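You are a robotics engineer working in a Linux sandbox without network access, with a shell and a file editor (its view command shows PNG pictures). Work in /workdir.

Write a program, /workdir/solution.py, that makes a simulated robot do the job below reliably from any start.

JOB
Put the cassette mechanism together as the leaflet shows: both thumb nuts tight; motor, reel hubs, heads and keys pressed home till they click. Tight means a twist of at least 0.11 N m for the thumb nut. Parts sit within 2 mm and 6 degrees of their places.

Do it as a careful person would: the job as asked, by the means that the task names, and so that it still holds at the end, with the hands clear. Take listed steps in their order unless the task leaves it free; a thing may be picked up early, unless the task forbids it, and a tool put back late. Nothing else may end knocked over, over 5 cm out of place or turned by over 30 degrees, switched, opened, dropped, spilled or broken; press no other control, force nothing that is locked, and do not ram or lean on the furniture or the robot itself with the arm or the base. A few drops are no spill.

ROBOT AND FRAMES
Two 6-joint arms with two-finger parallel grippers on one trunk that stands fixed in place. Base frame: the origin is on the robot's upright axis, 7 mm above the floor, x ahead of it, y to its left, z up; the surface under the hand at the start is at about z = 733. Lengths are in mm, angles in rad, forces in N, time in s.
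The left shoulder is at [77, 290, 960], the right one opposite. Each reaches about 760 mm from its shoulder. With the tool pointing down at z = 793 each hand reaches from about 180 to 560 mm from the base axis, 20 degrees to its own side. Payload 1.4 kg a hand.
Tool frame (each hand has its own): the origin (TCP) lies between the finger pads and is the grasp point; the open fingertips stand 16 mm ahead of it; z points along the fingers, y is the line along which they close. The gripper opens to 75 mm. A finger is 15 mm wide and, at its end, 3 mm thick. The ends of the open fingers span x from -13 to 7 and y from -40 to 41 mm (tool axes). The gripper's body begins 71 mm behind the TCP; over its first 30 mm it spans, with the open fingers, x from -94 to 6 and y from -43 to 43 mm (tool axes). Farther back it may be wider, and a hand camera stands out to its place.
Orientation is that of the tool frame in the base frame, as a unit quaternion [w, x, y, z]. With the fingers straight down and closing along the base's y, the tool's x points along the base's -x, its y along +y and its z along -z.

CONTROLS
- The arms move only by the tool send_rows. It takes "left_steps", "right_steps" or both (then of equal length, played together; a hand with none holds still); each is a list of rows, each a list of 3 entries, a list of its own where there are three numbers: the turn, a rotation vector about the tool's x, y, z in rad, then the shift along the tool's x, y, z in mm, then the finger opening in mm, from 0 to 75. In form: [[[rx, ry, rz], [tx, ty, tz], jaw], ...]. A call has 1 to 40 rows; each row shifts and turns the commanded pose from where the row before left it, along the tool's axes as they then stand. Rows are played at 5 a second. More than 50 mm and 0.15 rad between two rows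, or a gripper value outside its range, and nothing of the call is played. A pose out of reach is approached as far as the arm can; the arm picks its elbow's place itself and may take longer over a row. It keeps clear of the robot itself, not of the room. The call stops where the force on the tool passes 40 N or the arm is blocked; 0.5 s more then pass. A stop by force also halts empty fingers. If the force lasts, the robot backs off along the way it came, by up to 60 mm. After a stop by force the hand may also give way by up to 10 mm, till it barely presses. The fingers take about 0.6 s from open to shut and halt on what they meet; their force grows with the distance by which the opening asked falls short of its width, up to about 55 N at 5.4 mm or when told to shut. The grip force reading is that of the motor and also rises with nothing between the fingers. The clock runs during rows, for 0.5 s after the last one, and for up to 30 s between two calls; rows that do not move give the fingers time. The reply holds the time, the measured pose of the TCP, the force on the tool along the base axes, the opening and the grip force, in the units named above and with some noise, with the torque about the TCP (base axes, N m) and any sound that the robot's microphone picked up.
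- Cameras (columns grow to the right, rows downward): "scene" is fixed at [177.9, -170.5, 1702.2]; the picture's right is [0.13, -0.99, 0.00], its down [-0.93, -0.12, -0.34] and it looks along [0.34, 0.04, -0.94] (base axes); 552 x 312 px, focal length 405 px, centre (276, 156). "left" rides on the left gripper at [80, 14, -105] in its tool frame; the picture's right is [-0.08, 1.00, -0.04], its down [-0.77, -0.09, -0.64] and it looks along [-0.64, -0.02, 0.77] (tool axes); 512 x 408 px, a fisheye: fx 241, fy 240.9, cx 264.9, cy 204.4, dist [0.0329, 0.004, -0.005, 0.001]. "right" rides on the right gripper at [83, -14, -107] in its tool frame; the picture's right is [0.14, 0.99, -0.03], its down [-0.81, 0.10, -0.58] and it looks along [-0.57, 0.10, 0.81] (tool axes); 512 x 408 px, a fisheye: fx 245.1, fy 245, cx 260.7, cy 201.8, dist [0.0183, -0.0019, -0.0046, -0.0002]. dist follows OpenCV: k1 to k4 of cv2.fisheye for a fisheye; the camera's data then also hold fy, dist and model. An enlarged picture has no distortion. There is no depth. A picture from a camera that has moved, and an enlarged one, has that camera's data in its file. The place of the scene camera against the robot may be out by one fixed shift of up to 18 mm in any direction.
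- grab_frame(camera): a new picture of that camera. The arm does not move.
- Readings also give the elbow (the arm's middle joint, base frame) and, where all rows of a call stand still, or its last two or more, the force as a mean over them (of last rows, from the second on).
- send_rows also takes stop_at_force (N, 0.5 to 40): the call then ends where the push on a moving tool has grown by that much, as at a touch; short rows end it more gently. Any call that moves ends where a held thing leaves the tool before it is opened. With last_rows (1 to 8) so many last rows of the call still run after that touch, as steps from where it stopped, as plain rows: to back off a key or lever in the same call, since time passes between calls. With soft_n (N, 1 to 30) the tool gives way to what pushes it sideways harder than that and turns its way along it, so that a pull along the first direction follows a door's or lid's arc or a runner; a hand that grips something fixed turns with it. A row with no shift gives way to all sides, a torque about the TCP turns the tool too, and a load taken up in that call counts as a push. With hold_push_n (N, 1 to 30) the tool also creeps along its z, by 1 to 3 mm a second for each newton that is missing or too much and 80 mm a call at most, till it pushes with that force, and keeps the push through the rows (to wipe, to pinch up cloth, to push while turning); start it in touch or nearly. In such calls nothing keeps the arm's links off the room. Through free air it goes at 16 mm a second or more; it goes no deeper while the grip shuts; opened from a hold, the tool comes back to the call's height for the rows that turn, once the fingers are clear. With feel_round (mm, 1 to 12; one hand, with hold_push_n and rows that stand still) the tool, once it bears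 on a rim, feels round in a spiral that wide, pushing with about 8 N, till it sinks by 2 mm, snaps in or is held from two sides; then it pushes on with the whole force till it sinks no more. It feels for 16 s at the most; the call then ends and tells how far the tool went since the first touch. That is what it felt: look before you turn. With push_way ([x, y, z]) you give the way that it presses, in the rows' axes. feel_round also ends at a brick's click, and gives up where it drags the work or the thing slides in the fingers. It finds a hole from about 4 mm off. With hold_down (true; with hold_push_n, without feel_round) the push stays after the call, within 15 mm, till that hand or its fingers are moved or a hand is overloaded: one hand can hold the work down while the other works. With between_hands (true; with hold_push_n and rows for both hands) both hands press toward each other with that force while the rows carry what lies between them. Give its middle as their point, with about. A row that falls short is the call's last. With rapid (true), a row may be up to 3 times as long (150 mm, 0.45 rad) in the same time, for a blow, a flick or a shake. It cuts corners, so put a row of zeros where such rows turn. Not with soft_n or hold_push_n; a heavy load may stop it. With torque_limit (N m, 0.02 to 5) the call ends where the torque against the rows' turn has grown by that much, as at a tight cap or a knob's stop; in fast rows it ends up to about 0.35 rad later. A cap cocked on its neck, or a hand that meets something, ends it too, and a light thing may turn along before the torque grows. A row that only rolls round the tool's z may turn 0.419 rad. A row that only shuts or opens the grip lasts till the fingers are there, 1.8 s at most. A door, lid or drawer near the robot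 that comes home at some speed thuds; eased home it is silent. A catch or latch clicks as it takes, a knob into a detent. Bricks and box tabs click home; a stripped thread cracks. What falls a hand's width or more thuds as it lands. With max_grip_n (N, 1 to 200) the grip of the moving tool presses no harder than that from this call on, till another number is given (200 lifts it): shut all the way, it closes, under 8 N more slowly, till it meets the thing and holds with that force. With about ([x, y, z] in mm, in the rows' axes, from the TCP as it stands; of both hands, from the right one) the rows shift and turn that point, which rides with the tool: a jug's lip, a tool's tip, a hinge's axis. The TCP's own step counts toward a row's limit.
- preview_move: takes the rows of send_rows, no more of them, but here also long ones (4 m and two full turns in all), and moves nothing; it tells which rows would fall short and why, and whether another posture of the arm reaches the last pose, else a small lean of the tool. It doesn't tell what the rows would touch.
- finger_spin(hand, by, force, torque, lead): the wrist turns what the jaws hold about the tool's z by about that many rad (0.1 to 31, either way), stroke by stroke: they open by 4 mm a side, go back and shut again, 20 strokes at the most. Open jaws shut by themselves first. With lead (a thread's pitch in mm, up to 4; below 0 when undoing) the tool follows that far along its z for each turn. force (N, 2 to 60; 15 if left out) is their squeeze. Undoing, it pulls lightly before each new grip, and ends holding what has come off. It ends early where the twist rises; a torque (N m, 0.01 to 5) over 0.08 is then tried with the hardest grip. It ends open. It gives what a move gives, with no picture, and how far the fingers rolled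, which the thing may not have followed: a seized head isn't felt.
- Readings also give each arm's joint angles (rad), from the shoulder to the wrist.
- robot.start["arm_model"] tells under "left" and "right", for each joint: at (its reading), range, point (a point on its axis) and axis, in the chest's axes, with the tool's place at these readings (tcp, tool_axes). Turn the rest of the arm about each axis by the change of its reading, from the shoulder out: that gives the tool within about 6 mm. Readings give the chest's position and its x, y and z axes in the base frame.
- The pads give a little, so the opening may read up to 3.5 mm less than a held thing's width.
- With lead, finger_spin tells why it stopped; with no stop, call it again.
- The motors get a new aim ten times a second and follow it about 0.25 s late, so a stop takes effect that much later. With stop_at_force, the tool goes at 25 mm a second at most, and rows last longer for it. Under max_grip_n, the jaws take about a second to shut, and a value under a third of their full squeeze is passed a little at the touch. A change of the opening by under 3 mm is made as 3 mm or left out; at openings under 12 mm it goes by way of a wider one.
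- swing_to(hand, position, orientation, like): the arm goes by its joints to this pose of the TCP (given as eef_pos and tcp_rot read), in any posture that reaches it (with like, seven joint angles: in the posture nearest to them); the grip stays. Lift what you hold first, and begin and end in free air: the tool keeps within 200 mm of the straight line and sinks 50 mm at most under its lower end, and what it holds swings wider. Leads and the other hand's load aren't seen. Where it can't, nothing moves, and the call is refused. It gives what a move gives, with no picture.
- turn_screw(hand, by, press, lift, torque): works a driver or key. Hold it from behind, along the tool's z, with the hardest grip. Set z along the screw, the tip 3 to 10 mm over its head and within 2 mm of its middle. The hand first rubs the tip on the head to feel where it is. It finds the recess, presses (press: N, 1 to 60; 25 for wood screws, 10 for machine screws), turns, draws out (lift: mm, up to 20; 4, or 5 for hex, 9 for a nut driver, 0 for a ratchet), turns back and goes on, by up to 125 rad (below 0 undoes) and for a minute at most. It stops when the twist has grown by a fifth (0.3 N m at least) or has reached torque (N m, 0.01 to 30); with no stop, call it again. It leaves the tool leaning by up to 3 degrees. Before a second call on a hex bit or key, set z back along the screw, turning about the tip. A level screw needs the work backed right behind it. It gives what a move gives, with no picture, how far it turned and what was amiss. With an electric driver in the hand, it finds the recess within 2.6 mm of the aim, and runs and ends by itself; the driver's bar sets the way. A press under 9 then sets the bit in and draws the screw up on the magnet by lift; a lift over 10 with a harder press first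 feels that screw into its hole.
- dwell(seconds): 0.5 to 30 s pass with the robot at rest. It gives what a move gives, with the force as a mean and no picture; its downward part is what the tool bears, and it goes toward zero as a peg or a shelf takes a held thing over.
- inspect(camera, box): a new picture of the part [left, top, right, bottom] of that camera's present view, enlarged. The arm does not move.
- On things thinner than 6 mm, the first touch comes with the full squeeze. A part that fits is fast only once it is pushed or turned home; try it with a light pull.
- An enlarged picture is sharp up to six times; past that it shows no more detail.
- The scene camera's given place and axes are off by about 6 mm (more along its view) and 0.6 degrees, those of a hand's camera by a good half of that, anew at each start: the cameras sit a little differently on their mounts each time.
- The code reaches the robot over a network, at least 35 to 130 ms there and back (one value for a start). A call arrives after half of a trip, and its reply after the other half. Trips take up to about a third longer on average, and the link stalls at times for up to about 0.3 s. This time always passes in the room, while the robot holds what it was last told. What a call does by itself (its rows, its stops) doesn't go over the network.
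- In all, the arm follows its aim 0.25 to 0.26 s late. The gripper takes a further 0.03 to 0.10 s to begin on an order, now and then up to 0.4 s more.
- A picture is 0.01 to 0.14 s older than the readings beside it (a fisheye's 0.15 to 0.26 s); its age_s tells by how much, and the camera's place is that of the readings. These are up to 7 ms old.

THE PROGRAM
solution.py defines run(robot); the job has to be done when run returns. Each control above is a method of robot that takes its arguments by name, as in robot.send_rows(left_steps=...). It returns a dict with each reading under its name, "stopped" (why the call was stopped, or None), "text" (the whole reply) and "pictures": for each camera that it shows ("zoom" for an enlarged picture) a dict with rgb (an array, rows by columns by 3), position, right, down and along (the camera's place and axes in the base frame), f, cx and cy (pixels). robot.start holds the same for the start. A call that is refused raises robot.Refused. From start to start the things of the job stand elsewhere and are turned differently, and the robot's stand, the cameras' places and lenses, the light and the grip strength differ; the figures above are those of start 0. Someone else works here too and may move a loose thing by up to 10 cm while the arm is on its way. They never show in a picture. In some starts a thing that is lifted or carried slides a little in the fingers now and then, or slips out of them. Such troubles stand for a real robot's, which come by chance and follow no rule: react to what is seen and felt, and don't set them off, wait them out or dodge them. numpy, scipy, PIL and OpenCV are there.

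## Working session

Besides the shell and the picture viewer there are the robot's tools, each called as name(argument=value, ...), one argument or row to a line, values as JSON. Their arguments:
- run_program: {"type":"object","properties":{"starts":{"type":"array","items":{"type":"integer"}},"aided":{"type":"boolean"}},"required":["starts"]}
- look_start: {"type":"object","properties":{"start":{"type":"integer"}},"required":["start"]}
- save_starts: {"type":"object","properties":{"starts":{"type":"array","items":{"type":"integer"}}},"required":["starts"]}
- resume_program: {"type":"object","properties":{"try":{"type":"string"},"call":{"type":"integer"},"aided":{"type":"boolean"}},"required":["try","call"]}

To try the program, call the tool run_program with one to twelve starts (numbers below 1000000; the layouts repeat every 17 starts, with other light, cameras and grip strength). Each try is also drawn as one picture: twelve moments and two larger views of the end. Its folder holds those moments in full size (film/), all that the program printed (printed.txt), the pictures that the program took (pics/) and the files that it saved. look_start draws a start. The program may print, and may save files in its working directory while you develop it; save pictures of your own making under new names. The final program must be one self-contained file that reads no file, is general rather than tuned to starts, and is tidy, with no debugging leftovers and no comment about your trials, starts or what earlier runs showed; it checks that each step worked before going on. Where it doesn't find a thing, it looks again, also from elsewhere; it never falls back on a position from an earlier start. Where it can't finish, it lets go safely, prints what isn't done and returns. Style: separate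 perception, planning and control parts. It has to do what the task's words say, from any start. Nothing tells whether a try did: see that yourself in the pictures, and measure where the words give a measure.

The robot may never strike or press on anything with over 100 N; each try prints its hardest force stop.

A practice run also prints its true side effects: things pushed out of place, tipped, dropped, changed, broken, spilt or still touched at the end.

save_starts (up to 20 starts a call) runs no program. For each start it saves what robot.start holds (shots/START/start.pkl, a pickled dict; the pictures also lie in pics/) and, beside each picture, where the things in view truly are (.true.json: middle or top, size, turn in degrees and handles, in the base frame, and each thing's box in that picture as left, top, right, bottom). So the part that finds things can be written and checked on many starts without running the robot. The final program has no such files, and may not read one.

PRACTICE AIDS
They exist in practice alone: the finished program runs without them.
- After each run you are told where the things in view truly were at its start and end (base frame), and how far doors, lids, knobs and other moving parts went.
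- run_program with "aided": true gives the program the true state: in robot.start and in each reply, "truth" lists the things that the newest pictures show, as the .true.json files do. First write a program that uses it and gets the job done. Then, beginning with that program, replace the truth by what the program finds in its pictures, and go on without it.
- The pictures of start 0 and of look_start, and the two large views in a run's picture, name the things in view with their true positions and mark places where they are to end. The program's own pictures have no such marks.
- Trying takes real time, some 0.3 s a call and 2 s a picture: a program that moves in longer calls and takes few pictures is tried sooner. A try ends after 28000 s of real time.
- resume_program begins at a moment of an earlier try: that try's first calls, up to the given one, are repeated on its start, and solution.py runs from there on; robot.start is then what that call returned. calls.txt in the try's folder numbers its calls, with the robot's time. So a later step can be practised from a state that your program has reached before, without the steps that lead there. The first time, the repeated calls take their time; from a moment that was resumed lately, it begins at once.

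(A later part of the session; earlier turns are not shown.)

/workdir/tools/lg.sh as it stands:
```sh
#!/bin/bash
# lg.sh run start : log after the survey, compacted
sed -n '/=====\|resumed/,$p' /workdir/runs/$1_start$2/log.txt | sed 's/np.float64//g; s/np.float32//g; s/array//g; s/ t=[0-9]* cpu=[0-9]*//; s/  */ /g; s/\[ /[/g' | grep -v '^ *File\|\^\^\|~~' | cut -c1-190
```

run_program(
  starts=[34,37,42,43,35,38],
  aided=true,
)

```text
start 34: the program ran to its end; ended at 1959 s after 892 calls; force stops 0; side effects: the hand isn't clear of cd hub0; picture: runs/030_start34/film.png
truly, at the start (base frame, mm): flywheel middle [533.0, 22.0, 748.0], turned -99.0 degrees; idler gear middle [393.0, -320.0, 748.0], turned -163.0 degrees; cam gear middle [615.0, 214.0, 748.0], turned -29.0 degrees; reel gear middle [399.0, 223.0, 748.0], turned -168.0 degrees; reel gear middle [608.0, 130.0, 748.0], turned -8.0 degrees; deck plate middle [415.0, 109.0, 755.0], turned 91.0 degrees; pinch roller middle [493.0, -437.0, 747.0], turned -122.0 degrees; drive motor middle [344.0, 61.0, 750.0], turned -54.0 degrees; thumb nut middle [428.0, -25.0, 747.0], turned 99.0 degrees; thumb nut middle [398.0, -389.0, 747.0], turned 2.0 degrees; reel hub middle [473.0, -471.0, 740.0], turned -107.0 degrees; play head middle [624.0, -77.0, 747.0], turned -178.0 degrees; erase head middle [588.0, -223.0, 746.0], turned -142.0 degrees; record key cap middle [387.0, -249.0, 748.0], turned 7.0 degrees; wind key cap middle [502.0, -300.0, 748.0], turned -79.0 degrees; play key cap middle [348.0, -42.0, 740.0], turned 159.0 degrees
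truly, at the end (base frame, mm): flywheel middle [528.0, -165.0, 755.0], turned -98.0 degrees; idler gear middle [547.0, -135.0, 755.0], turned -158.0 degrees; cam gear middle [529.0, -51.0, 755.0], turned -26.0 degrees; reel gear middle [555.0, -109.0, 755.0], turned 164.0 degrees; reel gear middle [554.0, -70.0, 755.0], turned -39.0 degrees; deck plate middle [551.0, -86.0, 767.0], turned -88.0 degrees; pinch roller middle [493.0, -437.0, 747.0], turned -122.0 degrees; drive motor middle [576.0, -175.0, 762.0], turned -126.0 degrees; thumb nut middle [561.0, -37.0, 769.0], turned 59.0 degrees; reel hub middle [408.0, -161.0, 747.0], turned -141.0 degrees; thumb nut middle [571.0, -136.0, 769.0], turned -24.0 degrees; reel hub middle [554.0, -70.0, 771.0], turned -89.0 degrees; play head middle [625.0, -77.0, 747.0], turned -178.0 degrees; erase head middle [588.0, -223.0, 746.0], turned -142.0 degrees; record key cap middle [387.0, -249.0, 748.0], turned 7.0 degrees; wind key cap middle [503.0, -300.0, 748.0], turned -80.0 degrees
reel hub: the fingers didn't get round the reel hub; trying again
reel hub: the fingers didn't get round the reel hub; trying again
reel hub: the fingers didn't get round the reel hub; trying again
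reel hub: the reel hub isn't where it was; trying again
reel hub: the reel hub isn't where it was; trying again
if NF[0]>MAXFAIL or len(s.failed)>=5 or s.searches>2: raise RuntimeError('too many setbacks')
RuntimeError: too many setbacks
#892 t=1959 cpu=226 END

start 37: the program ran to its end; ended at 1375 s after 688 calls; force stops 0; side effects: none; picture: runs/030_start37/film.png
truly, at the start (base frame, mm): flywheel middle [426.0, 77.0, 745.0], turned -76.0 degrees; idler gear middle [326.0, 203.0, 741.0], turned 140.0 degrees; cam gear middle [438.0, 200.0, 737.0], turned -157.0 degrees; reel gear middle [408.0, 22.0, 745.0], turned -90.0 degrees; reel gear middle [528.0, 110.0, 745.0], turned -93.0 degrees; deck plate middle [311.0, 86.0, 753.0], turned 73.0 degrees; pinch roller middle [178.0, -142.0, 737.0], turned -94.0 degrees; drive motor middle [267.0, -122.0, 753.0], turned -158.0 degrees; thumb nut middle [356.0, -36.0, 745.0], turned -104.0 degrees; reel hub middle [234.0, -499.0, 738.0], turned 31.0 degrees; thumb nut middle [281.0, -513.0, 736.0], turned 161.0 degrees; play head middle [214.0, -190.0, 745.0], turned 167.0 degrees; erase head middle [197.0, -488.0, 735.0], turned -35.0 degrees; record key cap middle [207.0, -408.0, 746.0], turned 115.0 degrees; wind key cap middle [401.0, -306.0, 746.0], turned -49.0 degrees; play key cap middle [403.0, -374.0, 746.0], turned -145.0 degrees
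truly, at the end (base frame, mm): flywheel middle [348.0, -212.0, 753.0], turned -33.0 degrees; idler gear middle [373.0, -187.0, 753.0], turned -68.0 degrees; cam gear middle [378.0, -102.0, 753.0], turned -170.0 degrees; reel gear middle [388.0, -165.0, 753.0], turned -124.0 degrees; reel gear middle [397.0, -127.0, 753.0], turned 32.0 degrees; deck plate middle [389.0, -142.0, 764.0], turned -103.0 degrees; pinch roller middle [178.0, -142.0, 737.0], turned -94.0 degrees; drive motor middle [391.0, -233.0, 760.0], turned 98.0 degrees; thumb nut middle [412.0, -97.0, 767.0], turned -160.0 degrees; reel hub middle [397.0, -127.0, 769.0], turned 153.0 degrees; thumb nut middle [396.0, -194.0, 767.0], turned 156.0 degrees; reel hub middle [114.0, -460.0, 738.0], turned 1.0 degrees; play head middle [214.0, -189.0, 745.0], turned 167.0 degrees; erase head middle [197.0, -488.0, 735.0], turned -35.0 degrees; record key cap middle [207.0, -408.0, 746.0], turned 115.0 degrees; wind key cap middle [400.0, -306.0, 746.0], turned -49.0 degrees
reel hub: the right arm was stopped: out of reach; trying again
reel hub: the right arm was stopped: out of reach; trying again
reel hub: the right arm was stopped: out of reach; trying again
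reel hub: the right arm was stopped: out of reach; trying again
reel hub: the right arm was stopped: out of reach; trying again
if NF[0]>MAXFAIL or len(s.failed)>=5 or s.searches>2: raise RuntimeError('too many setbacks')
RuntimeError: too many setbacks
#688 t=1375 cpu=187 END

start 42: the program ran to its end; ended at 1551 s after 890 calls; force stops 0; side effects: none; picture: runs/030_start42/film.png
truly, at the start (base frame, mm): flywheel middle [611.0, -2.0, 755.0], turned -129.0 degrees; idler gear middle [416.0, -450.0, 755.0], turned 130.0 degrees; cam gear middle [600.0, 210.0, 755.0], turned -63.0 degrees; reel gear middle [477.0, 38.0, 755.0], turned -78.0 degrees; reel gear middle [607.0, 139.0, 755.0], turned 150.0 degrees; deck plate middle [424.0, 136.0, 763.0], turned -101.0 degrees; pinch roller middle [338.0, -154.0, 754.0], turned -111.0 degrees; drive motor middle [358.0, 189.0, 758.0], turned 48.0 degrees; thumb nut middle [523.0, 57.0, 754.0], turned 96.0 degrees; reel hub middle [393.0, -105.0, 756.0], turned -71.0 degrees; thumb nut middle [418.0, 12.0, 754.0], turned 107.0 degrees; reel hub middle [480.0, -486.0, 747.0], turned 101.0 degrees; play head middle [563.0, -316.0, 754.0], turned 157.0 degrees; erase head middle [401.0, -273.0, 753.0], turned -160.0 degrees; record key cap middle [502.0, -390.0, 755.0], turned -177.0 degrees; wind key cap middle [494.0, -324.0, 755.0], turned -88.0 degrees
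truly, at the end (base frame, mm): flywheel middle [477.0, -173.0, 763.0], turned -114.0 degrees; idler gear middle [503.0, -146.0, 763.0], turned 154.0 degrees; cam gear middle [505.0, -55.0, 763.0], turned -76.0 degrees; reel gear middle [526.0, -80.0, 763.0], turned -68.0 degrees; reel gear middle [518.0, -122.0, 763.0], turned 137.0 degrees; deck plate middle [518.0, -97.0, 775.0], turned -102.0 degrees; pinch roller middle [338.0, -154.0, 754.0], turned -111.0 degrees; drive motor middle [523.0, -194.0, 771.0], turned -58.0 degrees; thumb nut middle [541.0, -48.0, 778.0], turned 0.0 degrees; reel hub middle [393.0, -105.0, 756.0], turned -71.0 degrees; thumb nut middle [524.0, -161.0, 781.0], turned 177.0 degrees; reel hub middle [480.0, -486.0, 747.0], turned 101.0 degrees; play head middle [563.0, -316.0, 754.0], turned 157.0 degrees; erase head middle [401.0, -273.0, 753.0], turned -160.0 degrees; record key cap middle [502.0, -390.0, 755.0], turned -177.0 degrees; wind key cap middle [494.0, -324.0, 755.0], turned -88.0 degrees
thumb nut: the thumb nut isn't in its seat; trying again
if NT[0]>40: raise RuntimeError('too many tiles')
RuntimeError: too many tiles
#890 t=1551 cpu=508 END

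start 43: the program ran to its end; ended at 296 s after 161 calls; force stops 0; side effects: the hand isn't clear of cd gear0; picture: runs/030_start43/film.png
truly, at the start (base frame, mm): flywheel middle [365.0, 261.0, 748.0], turned 91.0 degrees; idler gear middle [308.0, -5.0, 748.0], turned -72.0 degrees; cam gear middle [461.0, 278.0, 748.0], turned 144.0 degrees; reel gear middle [174.0, 424.0, 740.0], turned -119.0 degrees; reel gear middle [322.0, 338.0, 748.0], turned -39.0 degrees; deck plate middle [260.0, 298.0, 756.0], turned -83.0 degrees; pinch roller middle [569.0, -256.0, 739.0], turned -100.0 degrees; drive motor middle [184.0, 320.0, 747.0], turned -66.0 degrees; thumb nut middle [305.0, 28.0, 748.0], turned -112.0 degrees; reel hub middle [297.0, -192.0, 749.0], turned 139.0 degrees; thumb nut middle [424.0, 266.0, 748.0], turned -4.0 degrees; reel hub middle [326.0, -228.0, 749.0], turned -107.0 degrees; play head middle [288.0, -84.0, 748.0], turned -65.0 degrees; erase head middle [348.0, -282.0, 738.0], turned 146.0 degrees; record key cap middle [235.0, -67.0, 745.0], turned 19.0 degrees; play key cap middle [276.0, 173.0, 749.0], turned 87.0 degrees
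truly, at the end (base frame, mm): flywheel middle [365.0, 261.0, 748.0], turned 91.0 degrees; idler gear middle [308.0, -5.0, 748.0], turned -72.0 degrees; cam gear middle [461.0, 278.0, 748.0], turned 144.0 degrees; reel gear middle [174.0, 424.0, 740.0], turned -119.0 degrees; reel gear middle [417.0, 132.0, 756.0], turned -157.0 degrees; deck plate middle [260.0, 298.0, 756.0], turned -83.0 degrees; pinch roller middle [569.0, -256.0, 739.0], turned -100.0 degrees; drive motor middle [184.0, 320.0, 747.0], turned -66.0 degrees; thumb nut middle [305.0, 28.0, 748.0], turned -112.0 degrees; reel hub middle [297.0, -192.0, 749.0], turned 139.0 degrees; thumb nut middle [424.0, 266.0, 748.0], turned -4.0 degrees; reel hub middle [326.0, -228.0, 749.0], turned -107.0 degrees; play head middle [288.0, -84.0, 748.0], turned -65.0 degrees; erase head middle [348.0, -282.0, 738.0], turned 146.0 degrees; record key cap middle [235.0, -67.0, 745.0], turned 19.0 degrees; play key cap middle [276.0, 173.0, 749.0], turned 87.0 degrees
reel gear: the left arm was stopped: stopped in row 14 (left hand): the arm was blocked (arm near the robot's body); the commanded pose is now the mea
reel gear: the left arm was stopped: out of reach; trying again
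reel gear: the left arm was stopped: out of reach; trying again
reel gear: the left arm was stopped: out of reach; trying again
reel gear: the reel gear isn't where it was; trying again
if NF[0]>MAXFAIL or len(s.failed)>=5 or s.searches>2: raise RuntimeError('too many setbacks')
RuntimeError: too many setbacks
#161 t=296 cpu=68 END

start 35: the program ran to its end; ended at 2033 s after 1069 calls; force stops 0; side effects: none; picture: runs/030_start35/film.png
truly, at the start (base frame, mm): flywheel middle [563.0, 264.0, 751.0], turned 54.0 degrees; idler gear middle [305.0, -59.0, 760.0], turned 56.0 degrees; cam gear middle [432.0, 110.0, 760.0], turned -47.0 degrees; reel gear middle [464.0, 198.0, 760.0], turned -90.0 degrees; reel gear middle [341.0, 250.0, 760.0], turned -73.0 degrees; deck plate middle [334.0, 138.0, 767.0], turned 91.0 degrees; pinch roller middle [420.0, -383.0, 759.0], turned 83.0 degrees; drive motor middle [240.0, -17.0, 759.0], turned 71.0 degrees; thumb nut middle [255.0, -310.0, 759.0], turned 0.0 degrees; reel hub middle [364.0, 29.0, 760.0], turned 28.0 degrees; thumb nut middle [292.0, -289.0, 759.0], turned 166.0 degrees; reel hub middle [544.0, -174.0, 752.0], turned -22.0 degrees; play head middle [321.0, 3.0, 759.0], turned -162.0 degrees; erase head middle [357.0, -269.0, 758.0], turned -109.0 degrees; record key cap middle [256.0, -427.0, 758.0], turned -63.0 degrees; play key cap middle [505.0, -468.0, 751.0], turned 113.0 degrees
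truly, at the end (base frame, mm): flywheel middle [412.0, -149.0, 767.0], turned 31.0 degrees; idler gear middle [433.0, -121.0, 767.0], turned 33.0 degrees; cam gear middle [424.0, -35.0, 767.0], turned -14.0 degrees; reel gear middle [447.0, -56.0, 767.0], turned -113.0 degrees; reel gear middle [444.0, -96.0, 767.0], turned 73.0 degrees; deck plate middle [442.0, -72.0, 779.0], turned -94.0 degrees; pinch roller middle [420.0, -383.0, 759.0], turned 83.0 degrees; drive motor middle [459.0, -163.0, 775.0], turned -83.0 degrees; thumb nut middle [458.0, -124.0, 782.0], turned -160.0 degrees; reel hub middle [447.0, -56.0, 783.0], turned -171.0 degrees; thumb nut middle [457.0, -24.0, 782.0], turned -137.0 degrees; reel hub middle [444.0, -96.0, 783.0], turned -17.0 degrees; play head middle [396.0, -77.0, 775.0], turned -97.0 degrees; erase head middle [399.0, -45.0, 771.0], turned -94.0 degrees; record key cap middle [256.0, -430.0, 756.0], turned -76.0 degrees; play key cap middle [505.0, -468.0, 751.0], turned 113.0 degrees
flywheel: the left arm was stopped: stopped in row 14 (left hand): the held thing left the tool; the commanded pose is now the measured one; trying ag
play head: the play head isn't in its seat; trying again
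if NT[0]>40: raise RuntimeError('too many tiles')
RuntimeError: too many tiles
#1069 t=2033 cpu=320 END

start 38: the program ran to its end; ended at 1719 s after 900 calls; force stops 0; side effects: none; picture: runs/030_start38/film.png
truly, at the start (base frame, mm): flywheel middle [455.0, 347.0, 746.0], turned -111.0 degrees; idler gear middle [528.0, 337.0, 737.0], turned 86.0 degrees; cam gear middle [496.0, 148.0, 746.0], turned -112.0 degrees; reel gear middle [537.0, 28.0, 746.0], turned 172.0 degrees; reel gear middle [344.0, 332.0, 746.0], turned 49.0 degrees; deck plate middle [303.0, 221.0, 754.0], turned 86.0 degrees; pinch roller middle [340.0, -228.0, 745.0], turned -15.0 degrees; drive motor middle [237.0, 112.0, 749.0], turned -72.0 degrees; thumb nut middle [390.0, 126.0, 745.0], turned 115.0 degrees; reel hub middle [531.0, -220.0, 747.0], turned 93.0 degrees; thumb nut middle [337.0, -98.0, 745.0], turned -107.0 degrees; reel hub middle [467.0, -259.0, 747.0], turned 68.0 degrees; play head middle [601.0, -189.0, 736.0], turned -134.0 degrees; erase head middle [322.0, 43.0, 744.0], turned -167.0 degrees; record key cap middle [490.0, -177.0, 746.0], turned 133.0 degrees; wind key cap middle [334.0, -160.0, 746.0], turned 166.0 degrees
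truly, at the end (base frame, mm): flywheel middle [446.0, -64.0, 754.0], turned 17.0 degrees; idler gear middle [462.0, -30.0, 754.0], turned 73.0 degrees; cam gear middle [434.0, 56.0, 754.0], turned -63.0 degrees; reel gear middle [468.0, -3.0, 754.0], turned -46.0 degrees; reel gear middle [462.0, 39.0, 754.0], turned 93.0 degrees; deck plate middle [460.0, 21.0, 766.0], turned -82.0 degrees; pinch roller middle [418.0, -18.0, 761.0], turned 8.0 degrees; drive motor middle [497.0, -70.0, 762.0], turned 131.0 degrees; thumb nut middle [487.0, -29.0, 769.0], turned 66.0 degrees; reel hub middle [462.0, 39.0, 771.0], turned 111.0 degrees; thumb nut middle [466.0, 74.0, 769.0], turned -143.0 degrees; reel hub middle [468.0, -3.0, 771.0], turned 68.0 degrees; play head middle [414.0, 11.0, 758.0], turned -84.0 degrees; erase head middle [410.0, 40.0, 758.0], turned -84.0 degrees; record key cap middle [375.0, 52.0, 757.0], turned -82.0 degrees; wind key cap middle [378.0, 25.0, 757.0], turned -82.0 degrees
cam gear: the cam gear isn't where it was; trying again
#900 t=1719 cpu=114 END
```

```bash
cd /workdir && tools/lg.sh 030 43 | tail -60
```

```text
#124 PLAN reel gear [171.84 426.21 732.64] ('left', (10.4), (20.4), 'cost', (3.1), 'tilt', -22, None)
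 #125 REPLY None ["left hand out of reach, approached as far as the arm can: row 17 (row 17: the arm would meet the robot's body; short by 12.0 mm and 0.07 rad)"]
reel gear: the left arm was stopped: out of reach; trying again
#128 spot [172. 426. 739.] reel gear 0.73 up [-0. 0.01 1. ] (([-2.06, 0.99, -1.1 ]), 0)
#128 PLAN reel gear [171.92 425.03 732.73] ('left', (10.4), (20.4), 'cost', (4.6), 'tilt', -30, None)
#131 lying 0.1 [-1.4 -0.6 -0.5] [-0. -1. -0.]
reel gear: the reel gear isn't where it was; trying again
 #132 REPLY None ["left hand out of reach, approached as far as the arm can: row 6 (row 6: the arm would meet the robot's body; short by 4.0 mm and 0.0 rad)"]
 #133 REPLY None ["left hand out of reach, approached as far as the arm can: row 1 (row 1: the arm would meet the robot's body; short by 6.0 mm and 0.0 rad)"]
 #134 REPLY None ["left hand out of reach, approached as far as the arm can: row 1 (row 1: the arm would meet the robot's body; short by 5.0 mm and 0.0 rad)"]
 #135 REPLY None ["left hand out of reach, approached as far as the arm can: row 1 (row 1: the arm would meet the robot's body; short by 5.0 mm and 0.0 rad)"]
 #136 REPLY None ["left hand out of reach, approached as far as the arm can: row 1 (row 1: the arm would meet the robot's body; short by 6.0 mm and 0.0 rad)"]
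#138 spot [172. 425. 739.] reel gear 0.75 up [-0.01 0.01 1. ] (([-2.28, 1.17, -1.07]), 0)
#138 PLAN reel gear [171.69 425.21 732.75] ('left', (10.4), (20.4), 'cost', (4.5), 'tilt', -22, None)
 #139 REPLY stopped in row 14 (left hand): the arm was blocked (arm near the robot's body); the commanded pose is now the measured one ["stopped in row 14 (left hand): the arm was blocked (a
reel gear: the left arm was stopped: stopped in row 14 (left hand): the arm was blocked (arm near the robot's body); the commanded pose is now the measured one; trying again
 #140 REPLY None ["left hand out of reach, approached as far as the arm can: row 2 (row 2: the arm would meet the robot's body; short by 5.0 mm and 0.0 rad)"]
 #141 REPLY None ["left hand out of reach, approached as far as the arm can: row 1 (row 1: the arm would meet the robot's body; short by 6.0 mm and 0.0 rad)"]
 #142 REPLY None ["left hand out of reach, approached as far as the arm can: row 1 (row 1: the arm would meet the robot's body; short by 5.0 mm and 0.0 rad)"]
 #143 REPLY None ["left hand out of reach, approached as far as the arm can: row 1 (row 1: the arm would meet the robot's body; short by 6.0 mm and 0.0 rad)"]
 #144 REPLY None ["left hand out of reach, approached as far as the arm can: row 1 (row 1: the arm would meet the robot's body; short by 6.0 mm and 0.0 rad)"]
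 #145 REPLY None ["left hand out of reach, approached as far as the arm can: row 1 (row 1: the arm would meet the robot's body; short by 39.0 mm and 0.0 rad)"]
reel gear: the left arm was stopped: out of reach; trying again
#147 tile 16
#148 spot [186. 420. 744.] reel gear 0.69 up [-0. 0. 1.] (([-2.04, 2.08, -1.23]), 0)
#150 spot [172. 426. 739.] reel gear 0.7 up [-0.01 0.01 1. ] (([-2.99, 2.58, -1.05]), 0)
#150 PLAN reel gear [170.97 426.63 732.78] ('left', (10.4), (20.4), 'cost', (5.1), 'tilt', -23, None)
#150 FETCH ('left', (10.3), (0.7), ([59., 0., 39.]))
 #151 REPLY None ["left hand out of reach, approached as far as the arm can: row 7 (row 7: the arm would meet the robot's body; short by 12.0 mm and 0.14 rad)"]
reel gear: the left arm was stopped: out of reach; trying again
#154 spot [171. 427. 739.] reel gear 0.7 up [-0. 0.01 1. ] (([-3.05, 2.6 , -1.05]), 0)
#154 PLAN reel gear [170.93 426.64 732.78] ('left', (10.4), (20.4), 'cost', (5.1), 'tilt', -22, None)
#154 FETCH ('left', (10.3), (0.6), ([104., -0., 39.]))
 #155 REPLY None ["left hand out of reach, approached as far as the arm can: row 6 (row 6: the arm would meet the robot's body; short by 13.0 mm and 0.122 rad)"]
reel gear: the left arm was stopped: out of reach; trying again
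#158 spot [171. 427. 739.] reel gear 0.71 up [-0. 0.01 1. ] (([-3.04, 2.77, -1.07]), 0)
#158 PLAN reel gear [170.94 426.81 732.76] ('left', (10.4), (20.4), 'cost', (5.1), 'tilt', -23, None)
#158 FETCH ('left', (10.3), (0.6), ([14., 0., 31.]))
#161 lying 0.04 [0.3 -5.4 -1.8] [0. -0. 0.]
reel gear: the reel gear isn't where it was; trying again
#161 Traceback (most recent call last):
 self._carry(self._locate())
 if handling.hover() < 5:
 self._see_lying()
 raise Unseen(f"the {self.part.kind.name} isn't where it was")
<run_path>.Unseen: the reel gear isn't where it was

During handling of the above exception, another exception occurred:

Traceback (most recent call last):
RuntimeError: too many setbacks

#161 END
```

```bash
cd /workdir && cat src/s60*.py
```

```text
# =====================================================================================
# PLANNING: free room, routes and places to look from
# =====================================================================================

PLATFORM = loft(oblong(240, 860, (50, 0)), 790, 870, "black")  # the plate that carries the arms


def finger_points():
    """Points on the shut fingers in the tool's frame; the last column tells how each moves as they open."""
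    points = []
    for z in np.r_[np.arange(16, -12, -3.5), np.arange(-12, -40, -4.5)]:
        back, inner, outer = (np.interp(-z, -FINGER[:, 0], FINGER[:, k]) for k in (1, 2, 3))
        across = np.linspace(back, FINGER_FRONT + 0.5, 5)
        section = [(x, outer) for x in across] + [(x, inner) for x in (across if z > 15 else across[::4])]
        points += [(x, y, z) for x, y in section]
    points += [(x, y, np.interp(x, (-95, -55), (-52, -38))) for x in np.linspace(-95, -62, 5) for y in (0, 12, 24)]  # their roots
    return np.array([(x, side * y, z, 1, side / 2) for x, y, z in points for side in (1, -1)], np.float32)


def body_points(camera):
    """Points on the gripper's body, the wrist, and the camera with its rod, in the same form."""
    points = [(x, y, z) for x in np.linspace(-94, 6, 6) for y in np.linspace(-43, 43, 5) for z in (-71, -101)
              if x in (-94, 6) or abs(y) == 43]
    points += [(x, y, z) for x, y in circle(38, 6, (-44, 0)) for z in (-135, -170, -205)]
    points += list(apply(camera, list(itertools.product((-12, 12), (-12, 12), (-27, -2)))))
    points += [apply(camera, (0, 0, -15)) + (x, 0, 5) for x in (-25, -45, -65)]
    return np.c_[points, np.ones(len(points)), np.zeros(len(points))].astype(np.float32)


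def placed(frames, points, openings=0.0):
    """Such points for an array of frames, as x, y and z arrays."""
    columns = np.concatenate([frames[:, :3], frames[:, :3, 1:2] * np.reshape(openings, (-1, 1, 1))], 2)
    return np.swapaxes(columns.astype(np.float32), 0, 1) @ points.T


def fingertip_height(tool, opening):
    return float(placed(tool[None], Room.FINGERS, opening)[2].min())


class Room:
    """Maps of how high things stand, each thing widened by a tight, an easy or a wide margin."""

    CORNER, SIZE = np.array([40, -760]), (960, 1520)
    FINGERS = finger_points()

    def __init__(self, bench, calibration, without=None):
        self.bench, self.calibration = bench, calibration
        self.bodies = {hand: body_points(calibration.mount(hand)) for hand in SIDES}
        solids = [moved(solid, frame * (model.scale, model.scale, model.scale, 1))
                  for model, frame in bench.things(without) for solid in model.solids]
        self.heights = np.full(self.SIZE, bench.table_top, np.float32)
        self._paint(self.heights, solids + self._leaflet_steps())
        self.tight, self.easy = (cv2.dilate(self.heights, cv2.getStructuringElement(cv2.MORPH_ELLIPSE, (n, n)))
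                                 for n in (3, 7))
        self.wide = self.heights.copy()
        self._paint(self.wide, [PLATFORM])
        self.wide = cv2.dilate(self.wide, np.ones((21, 21), np.uint8))
        self.transit = np.maximum(self.wide, np.float32(bench.board_top + 24))

    def _leaflet_steps(self):
        """The leaning leaflet as a stair that stands a little before it, with its prop behind."""
        frame, (width, height) = self.bench.leaflet.frame, LEAFLET_SIZE * self.bench.leaflet.scale + 16
        strips = [moved(loft(oblong(width, 6, (0, y)), -4, 3, "white"), frame) for y in np.arange(3, height, 6)]
        return strips + [strips[-1]._replace(low=strips[-1].low + 80 * unit(frame[:3, 1] * (1, 1, 0)))]

    def _paint(self, heights, solids):
        for corners in sorted((np.vstack([s.low, s.high]) for s in solids), key=lambda c: c[:, 2].max()):
            hull = cv2.convexHull(np.round((corners[:, 1::-1] - self.CORNER[::-1]) * 16).astype(np.int32))
            cv2.fillConvexPoly(heights, hull, float(corners[:, 2].max()), shift=4)

    def level(self, heights, x, y):
        rows = np.clip(x - np.float32(self.CORNER[0] - 0.5), 0, self.SIZE[0] - 1).astype(np.int32)
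        columns = np.clip(y - np.float32(self.CORNER[1] - 0.5), 0, self.SIZE[1] - 1).astype(np.int32)
        return heights.ravel()[rows * self.SIZE[1] + columns]

    def clearance(self, heights, tools, points, openings=0.0):
        """For each tool frame, the least height of the points over a map."""
        openings, least = np.broadcast_to(openings, len(tools)), [np.zeros(0)]
        for k in range(0, len(tools), 1500):
            x, y, z = placed(tools[k:k + 1500], points, openings[k:k + 1500])
            least.append((z - self.level(heights, x, y)).min(1))
        return np.concatenate(least)

    def roomy(self, tools, openings):
        """Whether the fingers, so wide open, have room to spare there."""
        return self.clearance(self.easy, tools, self.FINGERS, openings) > TIP_CLEARANCE

    def pose_costs(self, hand, tools, widths):
        """How awkward it is to come straight down to each tool frame; inf where it can't be done."""
        shape = tools.shape[:-2]
        tools, widths = tools.reshape(-1, 4, 4), np.broadcast_to(widths, shape).ravel()
        costs = np.zeros(len(tools))
        left = np.flatnonzero((tools[:, 2, 2] < -0.5) & (tools[:, 1, 3] * SIDES[hand] > -230))
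        left = left[self.clearance(self.tight, tools[left], self.FINGERS[:20], widths[left] + TIGHT_GAP) > TIP_CLEARANCE]
        for rise in (0, 35):
            room = joint_room(self.calibration.motor_joints(hand, shift(0, 0, rise) @ tools[left]))
            costs[left] += 0.06 / np.maximum(room, 0.02)
            left = left[room > 0.03]
        body = self.clearance(self.wide, tools[left], self.bodies[hand])
        costs[left] += 5 / np.maximum(body, 3)
        left = left[body > 4]
        left = left[self.clearance(self.tight, tools[left], self.FINGERS, widths[left] + TIGHT_GAP) > TIP_CLEARANCE]
        result = np.full(len(tools), np.inf)
        result[left] = costs[left] + 3 * (1 + tools[left, 2, 2]) + 1.5 * ~self.roomy(tools[left], widths[left] + EASY_GAP)
        return result.reshape(shape)

    def passable(self, hand, corners, points, opening):
        """Whether the arm keeps clear on straight joint moves through these postures."""
        joints = np.vstack([np.linspace(a, b, 2 + int(np.abs(b - a).max() / 0.02)) for a, b in zip(corners, corners[1:])])
        tools = self.calibration.tool(hand, Posture(joints, 0.0))
        clear = self.clearance(self.transit, tools, points, opening)
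        gone = np.r_[0, np.cumsum(np.linalg.norm(np.diff(tools[:, :2, 3], axis=0), axis=1))]
        needed = np.minimum(np.minimum(clear[0] + 0.7 * gone, clear[-1] + 0.7 * (gone[-1] - gone)) - 3, 14)
        return (clear > needed).all()

    def route(self, hand, start, goal, opening, load=()):
        """Postures to go through from start to goal; load: the corners of what is held, in the tool's frame."""
        points = np.vstack([self.FINGERS[::3], self.bodies[hand]] + [np.r_[corner, 1, 0] for corner in load])
        ends = forward(hand, np.array([start, goal]))
        inward = unit((ARM_BASE[hand] - ends[:, :3, 3]) * (1, 1, 0))
        for rise, retreat in ((0, 0), (20, 0), (40, 0), (70, 0), (40, 50), (70, 90), (120, 0), (120, 90), (190, 0), (190, 130)):
            raised = ends.copy()
            raised[:, 2, 3] = np.maximum(ends[:, 2, 3], ends[:, 2, 3].min() + rise)
            raised[:, :3, 3] += inward * np.clip(ends[:, :1, 3] - 400, 0, retreat)
            vias = list(np.clip(backward(hand, raised), JOINT_LOW + 0.02, JOINT_HIGH - 0.02))
            halfway = (vias[0] + vias[1]) / 2
            for middle in ([], [halfway + (0, -0.1, 0.08, 0, 0, 0)], [halfway + (0, -0.3, 0.3, 0, 0, 0)]):
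                corners = [start, vias[0], *middle, vias[1], goal]
                if joint_room(np.array(corners[1:-1])).min() > 0 and self.passable(hand, corners, points, opening):
                    return corners[1:]
        return None

    def free_spots(self, count):
        """Points spread over the bare board, within easy reach of an arm."""
        bare = (np.abs(self.heights - self.bench.board_top) < 0.5).astype(np.uint8)
        space = cv2.distanceTransform(bare, cv2.DIST_L2, 3)[::8, ::8]
        spots = np.argwhere(space > 26) * 8 + self.CORNER
        reach = np.array([np.linalg.norm(spots - base[:2], axis=1) for base in ARM_BASE.values()])
        worth = np.minimum(space[space > 26], 80) - 0.1 * reach.max(0) - np.maximum(reach.min(0) - 480, 0)
        worth -= np.maximum(260 - spots[:, 0], 0)
        chosen, apart = [], np.full(len(spots), 90.0)
        for _ in range(min(count, len(spots))):
            chosen.append(spots[np.argmax(worth + 1.5 * apart)])
            apart = np.minimum(apart, np.linalg.norm(spots - chosen[-1], axis=1))
        return [np.r_[spot, self.bench.board_top] for spot in chosen]

    def under(self, kind, frame):
        """The height of what lies under a part."""
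        return float(self.level(self.heights, *apply(frame, kind.plain.corners).T[:2]).max())

    def lies_free(self, kind, frame):
        """Whether a part would touch nothing but the board there."""
        low, high = kind.plain.corners.min(0), kind.plain.corners.max(0)
        grid = np.stack(np.meshgrid(*[np.linspace(a, b, 2 + int((b - a) / 14)) for a, b in zip(low, high)]), -1)
        x, y, _ = apply(frame, grid.reshape(-1, 3)).T
        return np.abs(self.level(self.wide, x, y) - self.bench.board_top).max() < 0.5


class Lookouts:
    """A stock of safe postures above the bench, from which to choose where a hand's camera looks from."""

    BEST_SIGHT = unit([0, -0.35, 1])  # in the camera's frame, clear of the fingers

    def __init__(self, hand, room):
        draw = np.random.default_rng(1).uniform
        count = 12000
        joints = draw((-1.5, -0.6, 0.7, 0, -0.7, -1.7), (1.5, 1.3, 2.6, 0, 0.7, 1.7), (count, 6))
        joints[:, 3] = np.pi - draw(-0.3, 1.1, count) - joints[:, 1] - joints[:, 2]
        tools = room.calibration.tool(hand, Posture(joints, 0.0))
        height, aside = tools[:, 2, 3] - room.bench.board_top, tools[:, 1, 3] * SIDES[hand]
        good = np.flatnonzero((joint_room(joints) > 0.1) & (height < 260) & (aside > -120) & (aside < 470)
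                              & (tools[:, 0, 3] > 220))
        points = np.vstack([room.FINGERS[::3], room.bodies[hand]])
        good = good[room.clearance(cv2.dilate(room.transit, np.ones((51, 51), np.uint8)), tools[good], points, 75) > 45]
        self.joints, self.cameras = joints[good], tools[good] @ room.calibration.mount(hand)

    def sight(self, points, normal=EZ):
        """For each lookout and point of a surface: its distance, the sine of the view's slope, its angle off the best line."""
        rays = np.reshape(points, (1, -1, 3)) - self.cameras[:, None, :3, 3]
        distance = np.linalg.norm(rays, axis=2)
        along = (rays * (self.cameras[:, None, :3, :3] @ self.BEST_SIGHT)).sum(2) / distance
        return distance, -rays @ normal / distance, np.arccos(np.clip(along, -1, 1))

    def costs(self, point, distance, steepness, normal=EZ):
        """How poorly each lookout shows a point from about that far, and at least that steeply."""
        away, slope, off = (column[:, 0] for column in self.sight(point, normal))
        return (np.log(away / distance) / 0.25) ** 2 + (off / 0.3) ** 4 + (np.maximum(steepness - slope, 0) / 0.12) ** 2


# =====================================================================================
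# PLANNING: how to take a part, and where to
# =====================================================================================

EASY_GAP, TIGHT_GAP = 10.0, 4.5  # how much wider than a part the fingers open
TIP_CLEARANCE = 0.8
REGRASP_COST = 6.0

# grasp: the tool in the part's frame; release: the tool's frame where it lets go, or None for the seat;
# cost: how awkward the part is to take like this.
Carry = namedtuple("Carry", "hand grasp width opening release cost")


def finite(costs):
    """The flat indices and the values of the finite costs."""
    where = np.flatnonzero(np.isfinite(costs)).astype(np.int32)
    return where, costs.ravel()[where].astype(np.float32)


class Grasps:
    """The ways to hold a kind of part, by grip and side, by angle round the closing line, and by place on the pads."""

    STEP = 7.5 * DEG

    def __init__(self, kind):
        frames, costs, widths = [], [], []
        fineness = 2 if kind.model.radius < 14 and not kind.round else 1
        on_pad = np.array([(x, 0, z) for x in np.linspace(-4.5, 3, 3 * fineness + 1) for z in np.linspace(11, 17, 4 * fineness + 1)])
        for grip, side in itertools.product(kind.grips, (1, -1)):
            if kind.round and grip.axis == 1 and side < 0:
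                continue
            closing = side * np.eye(3)[grip.axis]
            along = np.array([rot(angle * closing) @ (EX if grip.axis == 2 else -EZ)
                              for angle in np.arange(0, 2 * np.pi - 1e-6, self.STEP)])
            rotations = np.stack([np.cross(closing, along), np.broadcast_to(closing, along.shape), along], -1)
            tools = np.array([[pose(r, grip.middle - r @ place) for place in on_pad] for r in rotations])
            frames.append(tools)
            costs.append(self._costs(grip, tools))
            widths.append(np.full(tools.shape[:2], grip.size[grip.axis]))
        self.frames, self.costs, self.widths = np.array(frames), np.array(costs), np.array(widths)

    @staticmethod
    def _costs(grip, tools):
        """Grasps cost the more, the less of the grip's faces the pads cover."""
        spread = np.array(list(itertools.product(np.linspace(-0.45, 0.45, 10), repeat=2)))
        face = grip.middle + np.insert(spread, grip.axis, 0, 1) * grip.size
        x, _, z = np.moveaxis((face - tools[..., None, :3, 3]) @ tools[..., :3, :3], -1, 0)
        covered = np.clip(np.minimum(np.minimum(15.5 - z, FINGER_FRONT - x), x + 8.5) / 2, 0, 1).mean(-1)
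        extent = np.linalg.norm(np.delete(grip.size, grip.axis)) * covered ** (0.7 if grip.size.min() > 2 else 1)
        costs = np.where(extent > 0.7, 10 / np.maximum(extent, 0.7), np.inf)
        if grip.flanged:
            lowest = placed(tools.reshape(-1, 4, 4), Room.FINGERS)[2].min(1).reshape(costs.shape)
            costs[lowest < grip.middle[2] - grip.size[2] / 2 + TIP_CLEARANCE] = np.inf
        return costs


class CarryPlanner:
    """Finds the next carry on a part's cheapest way to its seat, by way of stops on the board where needed."""

    def __init__(self, room, kind, seat_frame):
        self.room, self.kind, self.grasps = room, kind, Grasps(kind)
        self.to_seat = self._holding(seat_frame)[0]

    def _holding(self, frame):
        """Cost, by hand and grasp, of holding the part there; and as which of its twins."""
        usable = np.isfinite(self.grasps.costs)
        costs = np.full((len(SIDES),) + usable.shape, np.inf, np.float32)
        twins = np.zeros(costs.shape, np.uint8)
        tools = (frame @ self.kind.twins)[:, None] @ self.grasps.frames[usable]
        for h, hand in enumerate(SIDES):
            each = self.room.pose_costs(hand, tools, self.grasps.widths[usable])
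            costs[h, usable], twins[h, usable] = each.min(0), each.argmin(0)
        return costs, twins

    def _setting(self, holding):
        """Cost, by hand and grasp, of letting the part go there, if need be askew; and by how many steps askew."""
        most = int(self.kind.lean * DEG / Grasps.STEP + 0.01)
        options = [np.roll(holding, -lean, 2) + np.float32(0.35 * abs(lean) ** 1.4) for lean in range(-most, most + 1)]
        return np.min(options, 0), np.argmin(options, 0) - most

    def _by_stops(self):
        """For each hand and grasp, the cost of getting to the seat by way of stops, and the first of these."""
        kind, stops = self.kind, []
        for spot, down in itertools.product(self.room.free_spots(9), kind.stands):
            for yaw in np.arange(0, 360, 360 if kind.round and abs(down[2]) == 1 else 45 if kind.round else 20):
                frame = kind.resting(down, yaw * DEG, spot)
                if self.room.lies_free(kind, frame):
                    holding = self._holding(frame)[0]
                    stops.append((frame, finite(holding + self.grasps.costs), finite(self._setting(holding)[0])))
        totals, firsts = np.full(self.to_seat.size, np.inf), np.zeros((self.to_seat.size, 4, 4))
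        for _ in range(3):
            onward = np.minimum(self.to_seat.ravel(), totals)
            for frame, (taken, taking), (left, leaving) in stops:
                costs = leaving + REGRASP_COST + (taking + onward[taken]).min(initial=np.inf)
                better = costs < totals[left]
                totals[left[better]], firsts[left[better]] = costs[better], frame
        return totals.reshape(self.to_seat.shape), firsts.reshape(self.to_seat.shape + (4, 4))

    def plan(self, frame, avoid=()):
        """The best carry from where the part lies, or None; avoid: carries that failed."""
        taking, twins = self._holding(frame)
        grasps = self.kind.twins[twins] @ self.grasps.frames
        taking = taking + self.grasps.costs
        for carry in avoid:
            h = list(SIDES).index(carry.hand)
            taking[h] += 2 * (np.abs((grasps[h] - carry.grasp)[..., :3, :3]).max((-1, -2)) < 0.3)
        totals = direct = taking + self.to_seat
        if direct.min() > taking.min() + 1.5 * REGRASP_COST:
            by_stops, stops = self._by_stops()
            totals = np.minimum(direct, taking + by_stops)
        best = np.unravel_index(totals.argmin(), totals.shape)
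        if not np.isfinite(totals[best]):
            return None
        width = self.grasps.widths[best[1:]]
        gap = next((gap for gap in (EASY_GAP, 8, 6) if self.room.roomy((frame @ grasps[best])[None], width + gap)[0]), TIGHT_GAP)
        release = None if direct[best] <= totals[best] else self._release(stops[best], *best)
        return Carry(list(SIDES)[best[0]], grasps[best], width, width + gap, release, taking[best])

    def _release(self, stop, hand, grip, angle, place):
        """The tool's frame where a part held like this is let go for a stop."""
        holding, twins = self._holding(stop)
        angle = (angle + self._setting(holding)[1][hand, grip, angle, place]) % holding.shape[2]
        return stop @ self.kind.twins[twins[hand, grip, angle, place]] @ self.grasps.frames[grip, angle, place]


def plan_setting_aside(room, hand, kind, frame, grasp, width):
    """The tool's frame where it sets a held part down on the bare board, the same way up as in frame; or None."""
    middle = apply(frame, kind.model.middle)
    foot = np.r_[middle[:2], kind.foot(frame)]
    frames = [shift(spot - foot) @ turn(degrees * DEG * EZ, middle) @ frame
              for spot in room.free_spots(9) for degrees in range(0, 360, 15)]
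    tools = np.reshape([frame @ grasp for frame in frames if room.lies_free(kind, frame)], (-1, 4, 4))
    reach = np.linalg.norm(tools[:, :2, 3] - ARM_BASE[hand][:2], axis=1)
    costs = np.min([room.pose_costs(hand, shift(0, 0, rise) @ tools, width) + rise for rise in (0, 3, 6, 10)], 0)
    costs += 0.03 * np.maximum(reach - 400, 0)
    return tools[costs.argmin()] if np.isfinite(costs.min(initial=np.inf)) else None


class FetchPlanner:
    """Finds a grasp of any bearing that gets a part out of an awkward place, by improving on random ones."""

    # The tool's yaw, its leans sideways and forward; and the x and z in its frame of the part's middle.
    LOW, HIGH = np.array([[-np.pi, -0.6, -1.0, -14, 5], [np.pi, 0.6, 1.0, 12, 26]])

    def __init__(self, room, part):
        self.room, self.part = room, part  # the room has the part in it
        model = part.kind.plain
        low, high = model.corners.min(0), model.corners.max(0)
        inside = np.random.default_rng(1).uniform(low, high, (16000, 3))
        inside = inside[model.contains(inside)]
        buried = np.all([model.contains(inside + 0.3 * way) for way in (EX, EY, EZ, -EX, -EY, -EZ)], 0)
        self.skin = np.vstack([inside[~buried][:700], model.points[::1 + len(model.points) // 300]])

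    def _pinch(self, grasps):
        """For each grasp: how poorly the pads would hold, and the y at which each meets the part."""
        x, y, z = placed(np.linalg.inv(grasps), np.c_[self.skin, np.tile((1, 0), (len(self.skin), 1))].astype(np.float32))
        depth = np.minimum(np.minimum(FINGER[0, 0] - z, FINGER_FRONT - x), 0.77 * (x - FINGER[0, 1]) + 0.64 * (FINGER[0, 0] - z))
        costs, faces, contacts = 5 * np.maximum(2.5 - depth.max(1), 0), [], []
        for out in (y, -y):
            shrunk, face, widened = (np.where(depth > margin, out, -30).max(1) for margin in (1.3, 0, -1.3))
            weights = np.exp(np.clip(out - face[:, None], -10, 0) / 0.3) * (depth > 0) + 1e-12
            costs += 4 * np.minimum((widened - shrunk) / 2.6, 1)
            faces.append(face)
            contacts.append([(weights * each).sum(1) / weights.sum(1) for each in (x, z)])
        askew = np.linalg.norm(np.subtract(*contacts), axis=0) / np.maximum(faces[0] + faces[1], 1)
        return costs + 8 * np.minimum(askew, 1) + 4 / np.maximum(depth.max(1), 1), faces[0], -faces[1]

    def _rate(self, hand, choices):
        """For each choice: the cost of its pinch, how far it lacks room, the tool's frame and the width held."""
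        room, tools = self.room, np.tile(np.eye(4), (len(choices), 1, 1))
        tools[:, :3, :3] = Rotation.from_euler("ZXY", choices[:, :3]).as_matrix() @ TOOL_DOWN
        tools[:, :3, 3] = self.part.middle - tools[:, :3, 0] * choices[:, 3:4] - tools[:, :3, 2] * choices[:, 4:]
        pinch, one, other = self._pinch(inv(self.part.frame) @ tools)
        widths = np.maximum(one - other, 0)
        tools[:, :3, 3] += tools[:, :3, 1] * (one + other)[:, None] / 2
        joints = np.min([joint_room(room.calibration.motor_joints(hand, shift(0, 0, rise) @ tools)) for rise in (0, 35)], 0)
        lacks = [1.2 - room.clearance(room.tight, tools, room.FINGERS, widths + 8),
                 (4 - room.clearance(room.wide, tools, room.bodies[hand])) / 2, (0.06 - joints) * 20]
        return pinch + np.abs(choices[:, 1]), np.log1p(np.maximum(lacks, 0)).sum(0), tools, widths

    def plan(self, seed):
        """The best carry, with its release left open; or None."""
        draw, options = np.random.default_rng(seed), []
        for hand in SIDES:
            choices = draw.uniform(self.LOW, self.HIGH, (12000, 5))
            for spread in np.geomspace(0.08, 0.004, 12):
                pinch, lack, tools, widths = (np.concatenate(column) for column in zip(
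                    *[self._rate(hand, choices[k:k + 1000]) for k in range(0, len(choices), 1000)]))
                order = np.argsort(pinch + 6 * lack)[:80]
                choices = np.tile(choices[order], (20, 1))
                choices[80:] += spread * (self.HIGH - self.LOW) * draw.normal(size=choices[80:].shape)
            best = order[0]
            if pinch[best] < 9 and lack[best] < 0.7 and tools[best, 1, 3] * SIDES[hand] > -230:
                options.append(Carry(hand, inv(self.part.frame) @ tools[best], widths[best], widths[best] + 8, None,
                                     pinch[best] + 6 * lack[best]))
        return min(options, key=lambda carry: carry.cost, default=None)


def plan_turning(room, kind, frame):
    """The hand and grasp that turn a nut on its post the farthest at a stroke: the carry that
    starts a stroke, and the stroke's angle; the carry is None if it can't be turned."""
    grasps, count, options = Grasps(kind), len(kind.twins), []
    usable = grasps.costs[0] < 3.5
    frames, width = grasps.frames[0][usable], grasps.widths[0, 0, 0]
    for hand in SIDES:
        costs = room.pose_costs(hand, (frame @ kind.twins)[:, None] @ frames, width + EASY_GAP - TIGHT_GAP)
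        worst = costs
        for steps in range(1, count // 2):
            worst = np.maximum(worst, np.roll(costs, steps, 0))
            totals = worst + grasps.costs[0][usable] + 2 * count / steps
            twin, grasp = np.unravel_index(totals.argmin(), totals.shape)
            carry = Carry(hand, kind.twins[twin] @ frames[grasp], width, width + EASY_GAP, None, totals.min())
            options.append((carry, 2 * np.pi * steps / count))
    best = min(options, key=lambda option: option[0].cost)
    return best if np.isfinite(best[0].cost) else (None, 0)
```

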